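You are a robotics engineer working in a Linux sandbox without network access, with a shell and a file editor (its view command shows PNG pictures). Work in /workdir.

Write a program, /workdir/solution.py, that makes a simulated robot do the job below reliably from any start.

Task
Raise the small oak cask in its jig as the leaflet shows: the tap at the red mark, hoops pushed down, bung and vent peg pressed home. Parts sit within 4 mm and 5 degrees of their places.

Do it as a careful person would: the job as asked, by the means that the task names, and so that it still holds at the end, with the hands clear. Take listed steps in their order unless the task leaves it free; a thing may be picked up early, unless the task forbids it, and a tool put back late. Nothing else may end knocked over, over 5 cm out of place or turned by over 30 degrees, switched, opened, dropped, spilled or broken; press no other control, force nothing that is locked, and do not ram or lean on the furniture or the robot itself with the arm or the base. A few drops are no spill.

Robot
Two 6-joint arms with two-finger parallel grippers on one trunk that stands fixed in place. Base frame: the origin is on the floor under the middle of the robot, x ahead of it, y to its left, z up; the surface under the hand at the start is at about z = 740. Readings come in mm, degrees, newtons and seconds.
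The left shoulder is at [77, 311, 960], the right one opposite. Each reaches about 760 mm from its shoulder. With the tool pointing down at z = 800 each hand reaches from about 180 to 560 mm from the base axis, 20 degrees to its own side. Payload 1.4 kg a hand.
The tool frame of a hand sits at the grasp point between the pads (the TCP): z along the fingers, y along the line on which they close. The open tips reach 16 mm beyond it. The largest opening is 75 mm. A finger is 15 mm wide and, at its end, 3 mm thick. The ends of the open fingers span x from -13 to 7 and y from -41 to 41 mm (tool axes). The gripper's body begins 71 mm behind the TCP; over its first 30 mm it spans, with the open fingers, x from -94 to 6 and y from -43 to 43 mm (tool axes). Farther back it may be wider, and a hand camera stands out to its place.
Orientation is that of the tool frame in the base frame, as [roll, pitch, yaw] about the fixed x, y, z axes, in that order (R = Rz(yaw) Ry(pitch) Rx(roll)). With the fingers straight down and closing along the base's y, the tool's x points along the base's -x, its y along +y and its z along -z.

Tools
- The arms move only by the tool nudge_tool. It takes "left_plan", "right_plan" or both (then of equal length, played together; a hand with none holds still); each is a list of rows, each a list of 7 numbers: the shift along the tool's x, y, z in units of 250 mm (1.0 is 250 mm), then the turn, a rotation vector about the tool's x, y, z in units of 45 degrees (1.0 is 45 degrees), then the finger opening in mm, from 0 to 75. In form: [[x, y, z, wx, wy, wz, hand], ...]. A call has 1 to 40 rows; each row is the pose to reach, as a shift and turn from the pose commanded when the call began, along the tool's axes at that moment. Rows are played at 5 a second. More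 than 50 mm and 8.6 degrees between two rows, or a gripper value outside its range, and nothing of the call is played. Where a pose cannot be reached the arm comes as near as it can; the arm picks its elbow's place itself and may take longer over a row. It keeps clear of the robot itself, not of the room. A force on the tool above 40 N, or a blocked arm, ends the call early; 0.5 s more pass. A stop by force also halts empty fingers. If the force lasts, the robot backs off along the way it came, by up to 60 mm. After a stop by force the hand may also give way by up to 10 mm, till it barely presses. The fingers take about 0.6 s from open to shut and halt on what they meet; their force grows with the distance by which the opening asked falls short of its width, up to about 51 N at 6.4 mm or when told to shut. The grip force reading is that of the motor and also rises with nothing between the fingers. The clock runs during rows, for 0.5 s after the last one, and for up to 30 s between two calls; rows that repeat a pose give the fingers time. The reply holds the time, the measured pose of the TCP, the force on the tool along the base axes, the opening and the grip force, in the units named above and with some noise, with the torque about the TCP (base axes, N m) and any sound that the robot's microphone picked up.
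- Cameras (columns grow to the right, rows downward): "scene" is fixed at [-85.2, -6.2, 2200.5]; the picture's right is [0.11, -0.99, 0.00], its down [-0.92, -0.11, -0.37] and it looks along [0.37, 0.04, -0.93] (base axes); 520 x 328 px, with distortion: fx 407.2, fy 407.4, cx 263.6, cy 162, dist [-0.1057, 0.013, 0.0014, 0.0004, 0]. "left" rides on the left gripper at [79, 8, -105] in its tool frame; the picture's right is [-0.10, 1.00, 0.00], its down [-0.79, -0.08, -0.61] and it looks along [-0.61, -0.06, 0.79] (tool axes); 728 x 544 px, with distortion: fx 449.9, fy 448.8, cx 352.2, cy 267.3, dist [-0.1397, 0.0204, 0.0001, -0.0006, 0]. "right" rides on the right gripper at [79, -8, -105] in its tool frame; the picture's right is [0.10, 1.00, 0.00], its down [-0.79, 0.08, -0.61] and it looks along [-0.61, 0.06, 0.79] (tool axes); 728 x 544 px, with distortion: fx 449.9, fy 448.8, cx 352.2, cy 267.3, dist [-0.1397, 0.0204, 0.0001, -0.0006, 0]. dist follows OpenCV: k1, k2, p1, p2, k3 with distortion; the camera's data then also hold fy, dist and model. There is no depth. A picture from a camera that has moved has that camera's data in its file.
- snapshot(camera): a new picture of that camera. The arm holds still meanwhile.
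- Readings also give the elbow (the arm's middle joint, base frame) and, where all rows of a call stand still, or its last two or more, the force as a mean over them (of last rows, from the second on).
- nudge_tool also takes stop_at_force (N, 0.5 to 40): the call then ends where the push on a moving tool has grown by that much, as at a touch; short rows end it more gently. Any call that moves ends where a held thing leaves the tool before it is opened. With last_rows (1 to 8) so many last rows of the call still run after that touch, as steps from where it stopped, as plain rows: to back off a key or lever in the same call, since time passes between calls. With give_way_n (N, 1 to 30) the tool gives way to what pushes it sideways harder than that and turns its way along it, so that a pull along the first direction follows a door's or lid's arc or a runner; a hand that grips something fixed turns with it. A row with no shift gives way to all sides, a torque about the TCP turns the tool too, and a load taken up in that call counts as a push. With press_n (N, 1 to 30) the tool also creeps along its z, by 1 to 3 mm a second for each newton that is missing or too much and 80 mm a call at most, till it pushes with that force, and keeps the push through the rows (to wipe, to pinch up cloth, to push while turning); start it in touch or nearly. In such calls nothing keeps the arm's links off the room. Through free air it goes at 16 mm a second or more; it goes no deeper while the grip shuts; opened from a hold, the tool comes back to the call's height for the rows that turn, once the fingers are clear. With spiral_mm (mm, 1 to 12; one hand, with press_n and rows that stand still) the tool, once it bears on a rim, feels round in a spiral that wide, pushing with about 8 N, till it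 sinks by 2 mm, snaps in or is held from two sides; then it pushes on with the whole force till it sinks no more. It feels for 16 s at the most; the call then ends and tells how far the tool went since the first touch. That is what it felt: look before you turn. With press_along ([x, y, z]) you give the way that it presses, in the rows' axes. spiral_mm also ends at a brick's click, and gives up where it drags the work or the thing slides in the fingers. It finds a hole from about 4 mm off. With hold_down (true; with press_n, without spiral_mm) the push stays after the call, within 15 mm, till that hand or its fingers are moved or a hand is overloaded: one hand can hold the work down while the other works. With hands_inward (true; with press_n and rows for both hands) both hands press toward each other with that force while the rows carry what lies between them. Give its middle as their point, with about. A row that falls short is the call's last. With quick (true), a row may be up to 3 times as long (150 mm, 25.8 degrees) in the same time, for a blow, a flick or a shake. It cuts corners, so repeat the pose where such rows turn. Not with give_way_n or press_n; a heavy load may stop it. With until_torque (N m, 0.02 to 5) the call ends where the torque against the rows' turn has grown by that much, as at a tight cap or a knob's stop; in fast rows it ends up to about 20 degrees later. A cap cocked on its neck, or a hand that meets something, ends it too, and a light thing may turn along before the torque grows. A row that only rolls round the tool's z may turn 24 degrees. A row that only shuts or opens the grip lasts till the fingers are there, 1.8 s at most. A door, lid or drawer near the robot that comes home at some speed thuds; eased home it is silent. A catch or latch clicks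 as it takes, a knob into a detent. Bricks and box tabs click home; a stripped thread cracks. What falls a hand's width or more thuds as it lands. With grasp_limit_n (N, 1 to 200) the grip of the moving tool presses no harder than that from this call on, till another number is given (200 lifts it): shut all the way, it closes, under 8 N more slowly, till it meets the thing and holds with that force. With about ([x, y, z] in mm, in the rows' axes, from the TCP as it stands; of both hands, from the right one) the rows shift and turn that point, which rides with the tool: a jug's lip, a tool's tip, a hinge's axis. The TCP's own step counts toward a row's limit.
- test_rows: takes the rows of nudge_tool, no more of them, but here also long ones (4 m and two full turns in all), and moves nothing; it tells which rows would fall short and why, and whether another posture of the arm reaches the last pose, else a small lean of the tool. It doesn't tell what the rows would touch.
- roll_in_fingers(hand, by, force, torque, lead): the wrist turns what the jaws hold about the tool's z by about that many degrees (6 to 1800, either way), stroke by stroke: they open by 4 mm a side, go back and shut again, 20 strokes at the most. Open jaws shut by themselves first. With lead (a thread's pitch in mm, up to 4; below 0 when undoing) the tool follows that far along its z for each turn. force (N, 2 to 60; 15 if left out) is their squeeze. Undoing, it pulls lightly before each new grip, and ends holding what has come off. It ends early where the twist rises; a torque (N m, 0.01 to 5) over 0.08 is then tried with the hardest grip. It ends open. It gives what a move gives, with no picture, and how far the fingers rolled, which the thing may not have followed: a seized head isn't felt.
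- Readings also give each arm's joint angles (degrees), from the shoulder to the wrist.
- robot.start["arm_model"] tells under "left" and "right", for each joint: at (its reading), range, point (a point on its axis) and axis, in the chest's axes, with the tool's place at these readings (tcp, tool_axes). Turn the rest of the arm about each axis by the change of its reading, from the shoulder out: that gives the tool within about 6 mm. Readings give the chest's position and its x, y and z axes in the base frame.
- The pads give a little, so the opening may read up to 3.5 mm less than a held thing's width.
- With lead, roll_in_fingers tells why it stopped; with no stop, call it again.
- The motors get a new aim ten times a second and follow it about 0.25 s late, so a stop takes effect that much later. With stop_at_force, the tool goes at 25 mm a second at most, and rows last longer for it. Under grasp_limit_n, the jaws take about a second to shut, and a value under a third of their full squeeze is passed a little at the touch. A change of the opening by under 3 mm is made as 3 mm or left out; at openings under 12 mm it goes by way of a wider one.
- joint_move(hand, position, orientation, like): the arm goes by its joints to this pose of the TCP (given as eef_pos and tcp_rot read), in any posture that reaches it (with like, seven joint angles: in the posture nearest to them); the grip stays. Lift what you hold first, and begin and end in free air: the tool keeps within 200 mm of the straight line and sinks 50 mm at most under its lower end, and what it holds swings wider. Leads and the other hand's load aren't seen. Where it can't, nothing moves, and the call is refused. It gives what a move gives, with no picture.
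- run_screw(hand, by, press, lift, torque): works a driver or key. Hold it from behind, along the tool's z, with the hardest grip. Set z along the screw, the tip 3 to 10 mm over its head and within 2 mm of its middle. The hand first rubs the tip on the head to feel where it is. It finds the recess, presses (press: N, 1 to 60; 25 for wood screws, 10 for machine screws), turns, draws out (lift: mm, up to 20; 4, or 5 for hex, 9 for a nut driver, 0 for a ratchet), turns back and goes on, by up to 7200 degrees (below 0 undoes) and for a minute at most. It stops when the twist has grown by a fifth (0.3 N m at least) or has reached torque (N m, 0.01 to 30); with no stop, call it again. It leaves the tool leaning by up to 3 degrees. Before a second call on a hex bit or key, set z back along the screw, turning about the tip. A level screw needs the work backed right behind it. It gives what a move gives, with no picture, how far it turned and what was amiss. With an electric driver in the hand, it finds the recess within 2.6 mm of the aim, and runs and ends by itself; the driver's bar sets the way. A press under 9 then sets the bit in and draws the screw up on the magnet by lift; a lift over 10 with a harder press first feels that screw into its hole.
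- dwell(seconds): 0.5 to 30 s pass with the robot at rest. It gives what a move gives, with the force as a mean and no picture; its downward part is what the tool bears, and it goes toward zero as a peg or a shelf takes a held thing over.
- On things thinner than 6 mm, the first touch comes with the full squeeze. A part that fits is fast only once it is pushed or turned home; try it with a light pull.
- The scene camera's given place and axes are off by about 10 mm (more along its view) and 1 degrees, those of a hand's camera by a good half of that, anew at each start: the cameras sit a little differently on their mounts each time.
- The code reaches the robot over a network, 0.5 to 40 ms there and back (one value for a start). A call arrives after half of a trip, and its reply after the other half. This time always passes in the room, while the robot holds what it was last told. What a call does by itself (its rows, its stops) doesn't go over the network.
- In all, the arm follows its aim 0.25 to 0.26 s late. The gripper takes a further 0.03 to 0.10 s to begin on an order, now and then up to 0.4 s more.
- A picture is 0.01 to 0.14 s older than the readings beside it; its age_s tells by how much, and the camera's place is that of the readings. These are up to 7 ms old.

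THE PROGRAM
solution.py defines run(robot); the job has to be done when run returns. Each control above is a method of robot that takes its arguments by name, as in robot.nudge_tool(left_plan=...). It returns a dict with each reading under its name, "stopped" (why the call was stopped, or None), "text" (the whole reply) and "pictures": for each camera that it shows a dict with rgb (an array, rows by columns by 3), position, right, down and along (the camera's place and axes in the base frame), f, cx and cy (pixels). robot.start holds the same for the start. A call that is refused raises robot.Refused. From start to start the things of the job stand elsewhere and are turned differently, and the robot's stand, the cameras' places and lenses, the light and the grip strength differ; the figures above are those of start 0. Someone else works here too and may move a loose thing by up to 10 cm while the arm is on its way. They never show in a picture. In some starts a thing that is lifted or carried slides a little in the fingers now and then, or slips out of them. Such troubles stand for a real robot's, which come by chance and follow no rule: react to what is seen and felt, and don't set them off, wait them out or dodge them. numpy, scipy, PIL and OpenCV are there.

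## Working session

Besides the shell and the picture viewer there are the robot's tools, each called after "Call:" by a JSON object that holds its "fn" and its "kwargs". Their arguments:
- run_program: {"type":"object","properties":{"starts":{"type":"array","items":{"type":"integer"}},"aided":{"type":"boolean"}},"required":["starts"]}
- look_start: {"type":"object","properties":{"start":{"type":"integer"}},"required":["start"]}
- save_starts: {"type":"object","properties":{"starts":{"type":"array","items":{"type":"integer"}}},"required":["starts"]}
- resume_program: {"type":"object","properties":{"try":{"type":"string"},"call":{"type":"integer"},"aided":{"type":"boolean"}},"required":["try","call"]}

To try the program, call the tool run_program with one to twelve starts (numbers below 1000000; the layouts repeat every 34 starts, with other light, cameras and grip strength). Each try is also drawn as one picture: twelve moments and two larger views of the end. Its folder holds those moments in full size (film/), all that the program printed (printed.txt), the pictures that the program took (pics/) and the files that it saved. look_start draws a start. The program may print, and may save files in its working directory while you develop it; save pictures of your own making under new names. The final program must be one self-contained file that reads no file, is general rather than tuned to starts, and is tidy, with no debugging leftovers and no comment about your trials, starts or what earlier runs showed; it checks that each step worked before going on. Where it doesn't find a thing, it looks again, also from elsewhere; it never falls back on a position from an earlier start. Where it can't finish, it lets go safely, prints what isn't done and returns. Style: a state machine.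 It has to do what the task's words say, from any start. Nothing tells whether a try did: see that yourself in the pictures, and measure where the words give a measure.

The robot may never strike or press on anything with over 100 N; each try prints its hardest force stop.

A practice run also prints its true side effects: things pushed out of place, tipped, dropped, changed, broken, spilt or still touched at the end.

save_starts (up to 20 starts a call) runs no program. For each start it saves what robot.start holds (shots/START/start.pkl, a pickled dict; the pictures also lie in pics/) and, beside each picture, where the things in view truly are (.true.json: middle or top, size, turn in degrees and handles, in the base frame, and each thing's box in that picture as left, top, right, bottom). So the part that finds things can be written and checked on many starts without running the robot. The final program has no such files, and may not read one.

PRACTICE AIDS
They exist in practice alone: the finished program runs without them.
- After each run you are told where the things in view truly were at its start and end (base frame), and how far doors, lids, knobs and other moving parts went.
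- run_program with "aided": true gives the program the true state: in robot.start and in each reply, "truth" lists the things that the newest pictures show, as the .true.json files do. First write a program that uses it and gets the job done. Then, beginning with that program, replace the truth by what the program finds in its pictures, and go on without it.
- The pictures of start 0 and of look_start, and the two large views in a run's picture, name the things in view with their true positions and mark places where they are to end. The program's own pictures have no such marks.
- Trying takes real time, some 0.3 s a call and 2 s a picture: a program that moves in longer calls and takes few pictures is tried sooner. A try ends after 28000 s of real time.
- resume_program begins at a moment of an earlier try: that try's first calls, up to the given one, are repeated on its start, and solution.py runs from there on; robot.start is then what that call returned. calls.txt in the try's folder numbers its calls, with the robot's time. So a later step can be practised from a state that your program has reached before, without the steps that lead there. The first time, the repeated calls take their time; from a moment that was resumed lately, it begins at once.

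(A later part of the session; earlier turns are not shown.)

View /workdir/runs/022_start0/film.png

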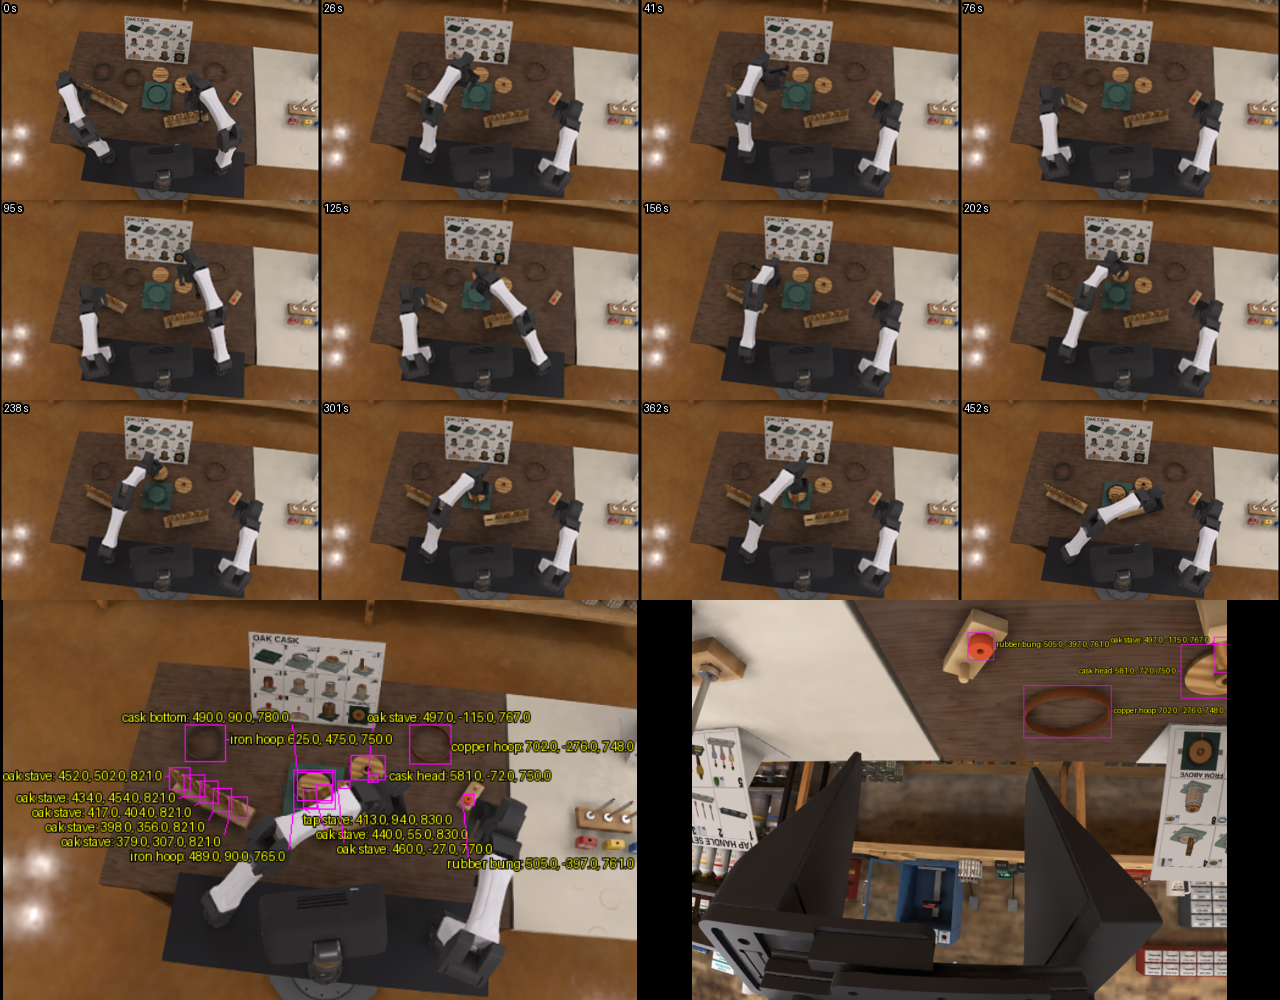

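```bash
cd /workdir/dev; wc -l src/*.py *.py; cat src/10_geom.py src/20_kin.py
```

```text
   119 src/10_geom.py
   144 src/20_kin.py
   154 src/30_shape.py
    23 src/35_parts.py
    40 src/36_parts.py
   297 src/40_sight.py
   304 src/50_arm.py
   165 src/60_cell.py
   122 src/65_find.py
    63 src/67_survey.py
   113 src/70_grasp.py
   112 src/75_plan.py
   140 src/80_handle.py
    70 src/85_steps.py
    55 ba1.py
    54 ba2.py
    29 ba3.py
    31 ba4.py
    69 bafinger.py
     5 build.py
    21 core.py
    98 dbg.py
    68 dims.py
    84 edge0.py
    37 errm.py
    27 errm2.py
    26 exp1.py
    28 exp2.py
    36 exp3.py
    51 exp4.py
    22 exp5.py
    38 exp6.py
    20 exp7.py
     7 f1.py
    11 f2.py
     8 f3.py
    37 fake.py
    13 lay.py
   116 lib0.py
    33 off.py
    38 shapes0.py
    11 sheet.py
     9 show.py
    23 surv.py
    20 t1.py
     7 t10.py
     9 t11.py
     6 t12.py
    17 t13.py
    21 t14.py
    11 t15.py
    20 t2.py
    33 t3.py
    13 t4.py
    14 t5.py
    15 t6.py
    15 t7.py
    27 t8.py
    19 t9.py
    43 vis0.py
    34 world.py
  3295 total
"""Raises the oak cask in its jig.

Lengths are mm and angles degrees unless a name says otherwise; poses are 4x4 matrices.
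The file has five layers: geometry, arm models, shapes and vision, motion, and the job's state machine.
"""
import itertools
from contextlib import contextmanager
from functools import lru_cache
from types import SimpleNamespace

import cv2
import numpy as np
from scipy import ndimage
from scipy.sparse.csgraph import dijkstra
from scipy.spatial import ConvexHull
from scipy.spatial.distance import cdist
from scipy.spatial.transform import Rotation

HANDS = ("left", "right")
TABLE = 740.0
UP = np.array([0.0, 0.0, 1.0])


class Trouble(Exception):
    """A step did not go as intended; the state machine decides what to do about it."""


# ---------------------------------------------------------------- geometry

def norm(v):
    return np.linalg.norm(v, axis=-1)


def unit(v):
    v = np.asarray(v, float)
    return v / np.maximum(norm(v), 1e-12)[..., None]


def wrap(angle, period=360.0):
    return (angle + period / 2) % period - period / 2


def shift(x, y, z):
    x, y, z = np.broadcast_arrays(x, y, z)
    T = np.zeros(x.shape + (4, 4)) + np.eye(4)
    T[..., 0, 3], T[..., 1, 3], T[..., 2, 3] = x, y, z
    return T


def turn(axis, angle):
    """Rotation about the x, y or z axis (0, 1, 2); the angle may be an array."""
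    angle = np.radians(angle)
    i, j = (axis + 1) % 3, (axis + 2) % 3
    T = np.zeros(np.shape(angle) + (4, 4)) + np.eye(4)
    T[..., i, i] = T[..., j, j] = np.cos(angle)
    T[..., j, i] = np.sin(angle)
    T[..., i, j] = -np.sin(angle)
    return T


def pose(R, p):
    T = np.eye(4)
    T[:3, :3], T[:3, 3] = R, p
    return T


def inv(T):
    out = np.zeros_like(T)
    out[..., :3, :3] = np.swapaxes(T[..., :3, :3], -1, -2)
    out[..., :3, 3:] = -out[..., :3, :3] @ T[..., :3, 3:]
    out[..., 3, 3] = 1
    return out


def apply(T, points):
    """Points moved by one pose or by a stack of poses."""
    moved = np.asarray(points, float) @ np.swapaxes(T[..., :3, :3], -1, -2)
    return moved + (T[:3, 3] if T.ndim == 2 else T[..., None, :3, 3])


def twist(x):
    """Pose from a shift and a rotation vector (six numbers, or rows of six)."""
    x = np.asarray(x, float)
    T = shift(x[..., 0], x[..., 1], x[..., 2])
    T[..., :3, :3] = Rotation.from_rotvec(np.radians(x[..., 3:])).as_matrix()
    return T


def untwist(T):
    return np.concatenate([T[..., :3, 3], np.degrees(Rotation.from_matrix(T[..., :3, :3]).as_rotvec())], -1)


def between(A, B, steps):
    """Poses on the straight way from A (left out) to B."""
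    return A @ twist(np.arange(1, steps + 1)[:, None] / steps * untwist(inv(A) @ B))


def heading(v):
    return np.degrees(np.arctan2(v[..., 1], v[..., 0]))


def tilt(T):
    return np.degrees(np.arccos(np.clip(T[..., 2, 2], -1, 1)))


def on_table(x, y, yaw=0.0, z=0.0):
    return shift(x, y, TABLE + z) @ turn(2, yaw)


def ring(radius, z, count, phase=0.0):
    a = np.radians(phase) + np.arange(count) * 2 * np.pi / count
    return np.c_[radius * np.cos(a), radius * np.sin(a), np.full(count, float(z))]


def grid(*axes):
    return [g.ravel() for g in np.meshgrid(*[np.asarray(a, float) for a in axes], indexing="ij")]


DOWN = turn(1, 180.0)


# ---------------------------------------------------------------- arm models

class Kinematics:
    """One arm as its readings see it. Joints: base, shoulder, elbow, wrist pitch, wrist yaw, roll."""

    def __init__(self, start, hand):
        model = start["arm_model"][hand]
        real = [0, 1, 3, 4, 5, 6]
        point = np.array(model["point"])[real] + start["chest position"]
        axis = unit(np.array(model["axis"])[real])
        tool = pose(np.array(model["tool_axes"]).T, np.add(model["tcp"], start["chest position"]))
        wrist = point[5] + axis[5] * ((point[4] - point[5]) @ axis[5])
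        self.base = np.r_[point[0, :2], point[1, 2]]
        self.offset = norm(point[1] - self.base)
        self.links = norm(np.diff([point[1], point[2], point[3], wrist], axis=0))
        self.wrist = apply(inv(tool), wrist)
        self.limits = np.array([[-170.0, 170.0]] * 6)
        q = self.solve(tool)[0]
        sense = np.sign((self.forward(q)[2] * axis).sum(1))[:, None]
        travel = np.array(model["range"])[real] - np.array(model["at"])[real, None]
        self.limits = np.sort(q[:, None] + sense * travel, axis=1)

    def forward(self, q):
        """Tool pose, and a point and an axis for each joint; q may hold many postures."""
        q = np.asarray(q, float)
        T = shift(*self.base) @ turn(2, q[..., 0])
        frames = [T]
        for k, step in enumerate([(self.offset, 0, 0), (0, 0, self.links[0]), (0, 0, self.links[1])]):
            T = T @ shift(*step) @ turn(1, q[..., k + 1])
            frames.append(T)
        T = T @ shift(0, 0, self.links[2]) @ turn(0, q[..., 4])
        frames += [T, T]
        points = np.stack([F[..., :3, 3] for F in frames], -2)
        axes = np.stack([F[..., :3, k] for F, k in zip(frames, (2, 1, 1, 1, 0, 2))], -2)
        return T @ turn(2, q[..., 5]) @ shift(*-self.wrist), points, axes

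    def tool(self, q):
        return self.forward(q)[0]

    def jacobian(self, q):
        """Tool velocity (mm) and turn (rad) for one radian of each joint."""
        T, points, axes = self.forward(q)
        return np.r_[np.cross(axes, T[:3, 3] - points).T, axes.T]

    def solve(self, T):
        """Joint angles for tool poses, and how many degrees they keep from the nearest limit."""
        d = T[..., :3, :3] @ self.wrist + T[..., :3, 3] - self.base
        base = heading(d)
        R = turn(2, -base) @ T
        pitch = np.degrees(np.arctan2(R[..., 0, 2], R[..., 2, 2])) % 360
        yaw = -np.degrees(np.arcsin(np.clip(R[..., 1, 2], -1, 1)))
        roll = np.degrees(np.arctan2(R[..., 1, 0], R[..., 1, 1]))
        upper, fore, hand = self.links
        out = norm(d[..., :2]) - self.offset - hand * np.sin(np.radians(pitch))
        up = d[..., 2] - hand * np.cos(np.radians(pitch))
        cosine = (out ** 2 + up ** 2 - upper ** 2 - fore ** 2) / (2 * upper * fore)
        elbow = np.arccos(np.clip(cosine, -1, 1))
        shoulder = np.arctan2(out, up) - np.arctan2(fore * np.sin(elbow), upper + fore * np.cos(elbow))
        shoulder, elbow = np.degrees(shoulder), np.degrees(elbow)
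        q = np.stack([base, shoulder, elbow, pitch - shoulder - elbow, yaw, roll], -1)
        room = np.minimum(self.room(q), np.where(cosine < 1, elbow - 12, -12 - 100 * (cosine - 1)))
        return q, room

    def room(self, q):
        return np.minimum(q - self.limits[:, 0], self.limits[:, 1] - q).min(-1)


def nominal_mount(hand):
    """The hand camera's place in the tool frame as it is meant to be."""
    side = 1 if hand == "left" else -1
    axes = np.c_[[-0.0975 * side, 0.9952, 0], [-0.7873, -0.0771 * side, -0.6122], [-0.6093, -0.0597 * side, 0.7907]]
    return pose(Rotation.from_matrix(axes).as_matrix(), [79.2, 7.8 * side, -105.0])


class Calibration:
    """Where the tool and its camera truly are for given readings.

    The unknowns are joint offsets, the camera's mount, the arm's base and the sag of four joints
    under the weight of the hand. They are found from sightings of the fingers and of the jig.
    """

    MEAN = np.r_[np.zeros(18), 0.0, 0.0, 0.45, 0.3]
    SIGMA = np.r_[1, 1.5, 1.5, 1.5, 1.5, 2, 3.3, 3.3, 6.5, 0.33, 0.33, 0.33, 6, 6, 6, 1.2, 1.2, 1.2, 0.25, 0.25, 0.4, 0.4]

    def __init__(self, kinematics, hand):
        self.kinematics, self.nominal = kinematics, nominal_mount(hand)
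        self.values, self.sightings, self.mounts = self.MEAN.copy(), [], []
        self.covariance = np.diag(self.SIGMA ** 2)

    def mount(self, values=None):
        return self.nominal @ twist((self.values if values is None else values)[..., 6:12])

    def _base(self, values):
        return shift(*self.kinematics.base) @ twist(values[..., 12:18]) @ shift(*-self.kinematics.base)

    def _bend(self, q, values):
        T, points, axes = self.kinematics.forward(q)
        mass = T[..., :3, :3] @ [-40.0, 0.0, -120.0] + T[..., :3, 3]
        torque = -0.011 * np.cross(axes, mass[..., None, :] - points)[..., 2]
        zero = 0 * values[..., :1]
        return values[..., :6] + torque * np.concatenate([zero, values[..., 18:], zero], -1)

    def tool(self, q, values=None):
        values = self.values if values is None else values
        return self._base(values) @ self.kinematics.tool(q + self._bend(q, values))

    def solve(self, T):
        """Readings at which the tool is at T, and how many degrees they keep from the nearest limit."""
        true, room = self.kinematics.solve(inv(self._base(self.values)) @ T)
        q = true - self._bend(true - self._bend(true, self.values), self.values)
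        return q, np.minimum(self.kinematics.room(q), np.minimum(room + 4, q[..., 2] - 12))

    def doubt(self, q):
        """One sigma of the camera's pose at q, in the camera's frame."""
        trials = self.values + np.linalg.cholesky(self.covariance).T
        return np.sqrt((untwist(inv(self.tool(q) @ self.mount()) @ self.tool(q, trials) @ self.mount(trials)) ** 2).sum(0))

    def update(self, jig, jig_sigma):
        """Refits the unknowns, with the jig free to move on the table by jig_sigma; returns the jig's pose."""
        sigma = np.r_[self.SIGMA, jig_sigma]
        state = np.r_[(self.values - self.MEAN) / self.SIGMA, 0, 0, 0]
        for _ in range(6):
            trials = (state + np.r_[np.zeros((1, 25)), 1e-4 * np.eye(25)]) * sigma
            values = trials[:, :22] + self.MEAN
            jigs = jig @ shift(trials[:, 22], trials[:, 23], 0) @ turn(2, trials[:, 24])
            errors = [(untwist(inv(seen) @ self.mount(values)), weight) for seen, weight in self.mounts]
            errors += [(untwist(inv(jigs @ seen) @ self.tool(q, values) @ self.mount(values)), weight)
                       for q, seen, weight in self.sightings]
            errors = [error @ weight for error, weight in errors]
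            errors = np.hstack([np.zeros((26, 0))] + [error / (1 + (error[0] ** 2).sum() / 20) ** 0.5 for error in errors])
            J = (errors[1:] - errors[0]).T * 1e4
            covariance = np.linalg.inv(J.T @ J + np.eye(25))
            state = state - covariance @ (J.T @ errors[0] + state)
        self.values = self.MEAN + state[:22] * self.SIGMA
        self.covariance = covariance[:22, :22] * np.outer(self.SIGMA, self.SIGMA)
        self.misfit = np.sqrt((errors[0].reshape(-1, 6) ** 2).mean(1))
        x, y, yaw = state[22:] * jig_sigma
        return jig @ shift(x, y, 0) @ turn(2, yaw)


def weight_of(covariance, floor):
    return np.linalg.cholesky(np.linalg.inv(covariance + np.diag(np.square(floor))))
```

```bash
cd /workdir/dev; cat src/30_shape.py src/35_parts.py src/36_parts.py
```

```text
# ---------------------------------------------------------------- shapes

# Log colour of an upright face against the table top: lightness, red over green, green over blue.
MATERIALS = {
    "table": (-0.4, 0, 0), "jig": (-0.25, -0.53, -0.12), "mark": (-0.15, 0.96, -0.03), "lid": (0.18, 0.03, 0.22),
    "pine": (0.18, -0.03, 0.12), "oak": (0.08, 0.1, 0.32), "brass": (-0.35, 0.0, 0.62), "iron": (-0.15, -0.16, -0.17),
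    "copper": (-0.5, 0.36, 0.42), "rubber": (-0.12, 0.68, 0.31), "hand": (-0.45, -0.19, -0.19), "unknown": (0.7, -0.25, -0.2),
}
KIND = {name: k for k, name in enumerate(MATERIALS)}
TO_TONES = np.array([[1 / 3, 1, 0], [1 / 3, -1, 1], [1 / 3, 0, -1]])
TONES = np.array(list(MATERIALS.values()))
COLOURS = TONES @ np.linalg.inv(TO_TONES)
TOP_LIGHT = 0.4
WOODS = [KIND["lid"], KIND["pine"]]


class Shape:
    """A rigid thing made of convex blocks and of tubes along z. It serves sight and collision alike."""

    def __init__(self, spacing=7.0):
        self.spacing = spacing
        self.planes, self.kinds, self.tubes = np.zeros((0, 16, 4)), [], []
        self.edges = np.zeros((0, 4, 3))
        self.corners = np.zeros((0, 3))

    def _cover(self, points):
        self.corners = np.r_[self.corners, points]
        low, high = self.corners.min(0), self.corners.max(0)
        self.middle, self.half = (low + high) / 2, (high - low) / 2

    def line(self, a, b, left=UP, right=-UP):
        """An edge from a to b between faces with the given normals."""
        count = int(norm(b - a) / self.spacing + 0.7)
        points = a + (b - a) * (np.arange(count)[:, None] + 0.5) / max(count, 1)
        rows = np.stack(np.broadcast_arrays(points, unit(b - a), left, right), 1)
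        self.edges = np.r_[self.edges, rows]

    def block(self, corners, material, edges=True):
        corners = np.asarray(corners, float)
        hull = ConvexHull(corners)
        faces = hull.equations
        same = np.abs(faces[:, None] - faces).max(-1) < 1e-4
        first = np.unique(same.argmax(1))
        self.planes = np.r_[self.planes, faces[np.resize(first, 16)][None]]
        self.kinds.append(KIND[material])
        self._cover(corners)
        for i, k in itertools.product(range(len(faces) if edges else 0), range(3)):
            j = hull.neighbors[i, k]
            if i < j and not same[i, j]:
                self.line(*corners[np.delete(hull.simplices[i], k)], faces[i, :3], faces[j, :3])
        return self

    def prism(self, outline, z0, z1, material, edges=True):
        return self.block([(p[0], p[1], z) for p in outline for z in (z0, z1)], material, edges)

    def box(self, x0, x1, y0, y1, z0, z1, material, edges=True):
        return self.prism([(x0, y0), (x1, y0), (x1, y1), (x0, y1)], z0, z1, material, edges)

    def tube(self, inner, outer, z0, z1, material):
        self.tubes.append((inner, outer, z0, z1, KIND[material]))
        for (radius, side), (z, lid) in itertools.product(((outer, 1), (inner, -1)), ((z1, 1), (z0, -1))):
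            if radius:
                out = ring(1, 0, max(12, int(2 * np.pi * radius / self.spacing)), 1.0)
                rows = np.broadcast_arrays(out * radius + UP * z, np.cross(UP, out), out * side, UP * lid)
                self.edges = np.r_[self.edges, np.stack(rows, 1)]
        self._cover(np.r_[ring(outer, z0, 24), ring(outer, z1, 24)])
        return self

    @lru_cache(None)
    def skin(self):
        """Some seventy points spread over the edges."""
        points = self.edges[:, 0]
        chosen, far = [0], np.full(len(points), np.inf)
        while len(chosen) < min(70, len(points)):
            far = np.minimum(far, norm(points - points[chosen[-1]]))
            chosen.append(far.argmax())
        return points[chosen]

    def outline(self, eye):
        """Points and directions of the edges that can show from the eye."""
        point, along, left, right = self.edges.transpose(1, 0, 2)
        a, b = [((eye - point) * face).sum(1) > 0 for face in (left, right)]
        keep = (a != b) | (a & ((left * right).sum(1) < 0.8))
        points, directions = [point[keep]], [along[keep]]
        for _, outer, z0, z1, _ in self.tubes:
            if norm(eye[:2]) > 1.5 * outer:
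                half = np.arccos(outer / norm(eye[:2]))
                count = int((z1 - z0) / self.spacing + 0.7)
                a, z = grid(np.radians(heading(eye)) + [-half, half], z0 + (z1 - z0) * (np.arange(count) + 0.5) / max(count, 1))
                points.append(np.c_[outer * np.cos(a), outer * np.sin(a), z])
                directions.append(np.tile(UP, (len(z), 1)))
        return np.concatenate(points), np.concatenate(directions)

    def cast(self, eye, rays):
        """Depth, material and surface normal where rays from the eye first meet the shape."""
        depth, kind, normal = np.full(len(rays), np.inf), np.zeros(len(rays), int), np.zeros((len(rays), 3))
        rays = np.where(np.abs(rays) < 1e-9, 1e-9, rays)
        ends = (self.middle - eye + np.multiply.outer([-1, 1], self.half)[:, None]) / rays
        near = np.flatnonzero(np.maximum(ends.min(0).max(1), 0) < ends.max(0).min(1))
        rays = rays[near]

        def note(t, material, facing):
            closer = (t > 0) & (t < depth[near])
            at = near[closer]
            depth[at], kind[at], normal[at] = t[closer], material, facing[closer]

        for planes, material in zip(self.planes, self.kinds) if len(near) else ():
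            rate = rays @ planes[:, :3].T
            t = -(planes[:, :3] @ eye + planes[:, 3]) / np.where(np.abs(rate) < 1e-12, 1e-12, rate)
            entry = np.where(rate < 0, t, -np.inf)
            first = entry.max(1)
            note(np.where(first < np.where(rate < 0, np.inf, t).min(1), first, -1), material, planes[entry.argmax(1), :3])
        for inner, outer, z0, z1, material in self.tubes if len(near) else ():
            flat = (rays[:, :2] ** 2).sum(1)
            mid = -(rays[:, :2] @ eye[:2]) / flat
            miss = ((eye[:2] + rays[:, :2] * mid[:, None]) ** 2).sum(1)
            wide, narrow = [np.sqrt(np.maximum(r * r - miss, 0) / flat) for r in (outer, inner)]
            lids = np.sort((np.array([z0, z1]) - eye[2]) / rays[:, 2:], axis=1)
            for a, b, side in ((mid - wide, mid - narrow, 1), (mid + narrow, mid + wide, -1)):
                t = np.maximum(a, lids[:, 0])
                wall = side * unit((eye + rays * t[:, None]) * [1, 1, 0])
                facing = np.where((t > a)[:, None], -np.sign(rays[:, 2:]) * UP, wall)
                note(np.where(t < np.minimum(b, lids[:, 1]), t, -1), material, facing)
        return depth, kind, normal

    def distance(self, points, radii):
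        """Gap between spheres and the shape; never overestimated."""
        beyond = np.abs(points - self.middle) - self.half
        gap = norm(np.maximum(beyond, 0)) - radii
        near = np.flatnonzero(gap < 25)
        if len(near):
            p = points[near]
            parts = [np.full(len(p), np.inf)]
            if len(self.planes):
                parts.append((np.tensordot(p, self.planes[..., :3], (1, 2)) + self.planes[..., 3]).max(2).min(1))
            for inner, outer, z0, z1, _ in self.tubes:
                r = norm(p[:, :2])
                side = np.maximum(r - outer, inner - r if inner else -outer)
                height = np.maximum(p[:, 2] - z1, z0 - p[:, 2])
                parts.append(np.hypot(np.maximum(side, 0), np.maximum(height, 0)) + np.minimum(np.maximum(side, height), 0))
            exact = np.min(parts, 0) - radii[near]
            gap[near] = np.where(beyond[near].max(1) > 0, np.maximum(exact, gap[near]), exact)
        return gap


class Body:
    """A shape at a pose in the room. Its stand is the rack, tray or jig that it sits in, if any."""

    stand = None

    def __init__(self, name, shape, at, stand=None):
        self.name, self.shape, self.pose, self.stand = name, shape, at, stand


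FINGER_FRONT = np.array([[6.3, 1.6, 15.8], [6.4, 4.06, 5.0], [6.7, 7.0, -12.9], [6.0, 18.3, -37.5], [8.0, 23.7, -57.0]])
FINGER_BACK = np.array([[-3.9, -0.3, 15.8], [-14.15, -0.3, 5.0], [-30.0, 0.6, -12.9], [-46.5, 0.8, -37.5], [-80.0, 0.6, -57.0]])


@lru_cache(60)
def hand_shape(width):
    """The gripper in its tool frame at an opening; only the finger edges that are known well are marked."""
    shape = Shape(3.0)
    for side in (1, -1):
        front, back = [(line + [0, width / 2, 0]) * [1, side, 1] for line in (FINGER_FRONT, FINGER_BACK)]
        inner, outer = front.copy(), back.copy()
        inner[:, 1] = side * width / 2
        outer[:, 1] += side * np.array([1.9, 3.5, 4.5, 8.0, 20.0])
        for k in range(4):
            shape.block(np.concatenate([line[k:k + 2] for line in (front, back, inner, outer)]), "hand", False)
            shape.line(front[k], front[k + 1])
            if k < 3 and width > 45:
                shape.line(back[k], back[k + 1])
        shape.line(front[0], inner[0] - [0, side * 0.2, 0])
    shape.box(-96, 8, -45, 45, -86, -57, "unknown", False)
    return shape.box(-80, -10, -35, 35, -240, -86, "unknown", False)


def stave_shape(tap):
    """A stave in the cask's frame: it stands on z = 0 with its round face toward +x."""
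    shape, half = Shape(4.5), np.radians(17.85)

    def section(z, outer):
        a = np.linspace(-half, half, 7)
        return np.r_[np.c_[outer * np.cos(a), outer * np.sin(a), np.full(7, z)],
                     [(52.8, side * 52.8 * np.tan(half), z) for side in (1, -1)]]

    for run in STAVE_RUNS:
        for lower, upper in zip(run, run[1:]):
            shape.block(np.r_[section(*lower), section(*upper)], "oak")
    angles = np.linspace(-half, half, 5)
    for pair in zip(angles, angles[1:]):
        shape.block([(r * np.cos(a), r * np.sin(a), z) for a in pair for r, z in STAVE_RIM], "oak")
    for box in TAP if tap else ():
        shape.box(*box, "brass", False)
    return shape


STAVE_RUNS = [[(0, 62.4), (20.5, 62.4)], [(20.5, 64), (42, 68.1), (62, 70.1), (91.8, 70.1)],
              [(91.8, 67.6), (107, 67.2), (130, 65)], [(130, 62.5), (142, 62.3)]]
STAVE_RIM = [(62.3, 142), (62, 146), (60.6, 150), (57, 150), (56.5, 142)]
TAP = [(66, 97, -7.5, 7.5, 34, 50), (83, 93, -4.5, 4.5, 27, 36), (84, 92, -15, 15, 50, 59)]
STAVE, TAP_STAVE = stave_shape(False), stave_shape(True)
JIG = (Shape().box(-95, 90, -90, 90, 0, 14, "jig").tube(68.3, 75.3, 13, 22, "jig")
       .prism(ring(55.4, 0, 10, 18), 13, 28, "jig").prism([(-93.7, -12.3), (-93.7, 12.3), (-76.5, 0)], 14.7, 15, "mark"))
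IRON = Shape().tube(62.7, 64.85, 0, 20, "iron")
COPPER = Shape().tube(67.8, 69.3, 0, 16, "copper")
BOTTOM = Shape().prism(ring(55.3, 0, 10), 0, 8.3, "lid").box(-40, 40, -8, 8, 1, 22, "lid")
HEAD = Shape(6.0).tube(10.3, 55.7, 0, 8, "lid").tube(10.3, 18.8, 1, 21, "lid")
BUNG = Shape(3.0).tube(4.1, 14.6, 13, 28, "rubber").tube(4.1, 10, 0, 13.5, "rubber")
PEG = Shape(2.5).tube(0, 6, 13, 36.5, "pine").tube(0, 4, 0, 13.5, "pine")
RACK = Shape().box(-135.5, 135.5, -27, 37.1, 0, 26.2, "pine")
TRAY = Shape(5.0).box(-50, 50, -22, 22, 0, 19.4, "pine")
SOCKETS = [shift(52 * k, 1, 6) @ turn(2, -90) @ turn(1, 1.0) @ shift(-61, 0, 0) for k in range(-2, 3)]
TRAY_SEATS = {"bung": shift(-25.5, 0, 7), "peg": shift(24, 0, 7)}
WEIGHTS = {STAVE: 0.45, TAP_STAVE: 0.6, IRON: 1.2, COPPER: 0.85, BOTTOM: 0.55, HEAD: 0.55, BUNG: 0.1, PEG: 0.0}
```

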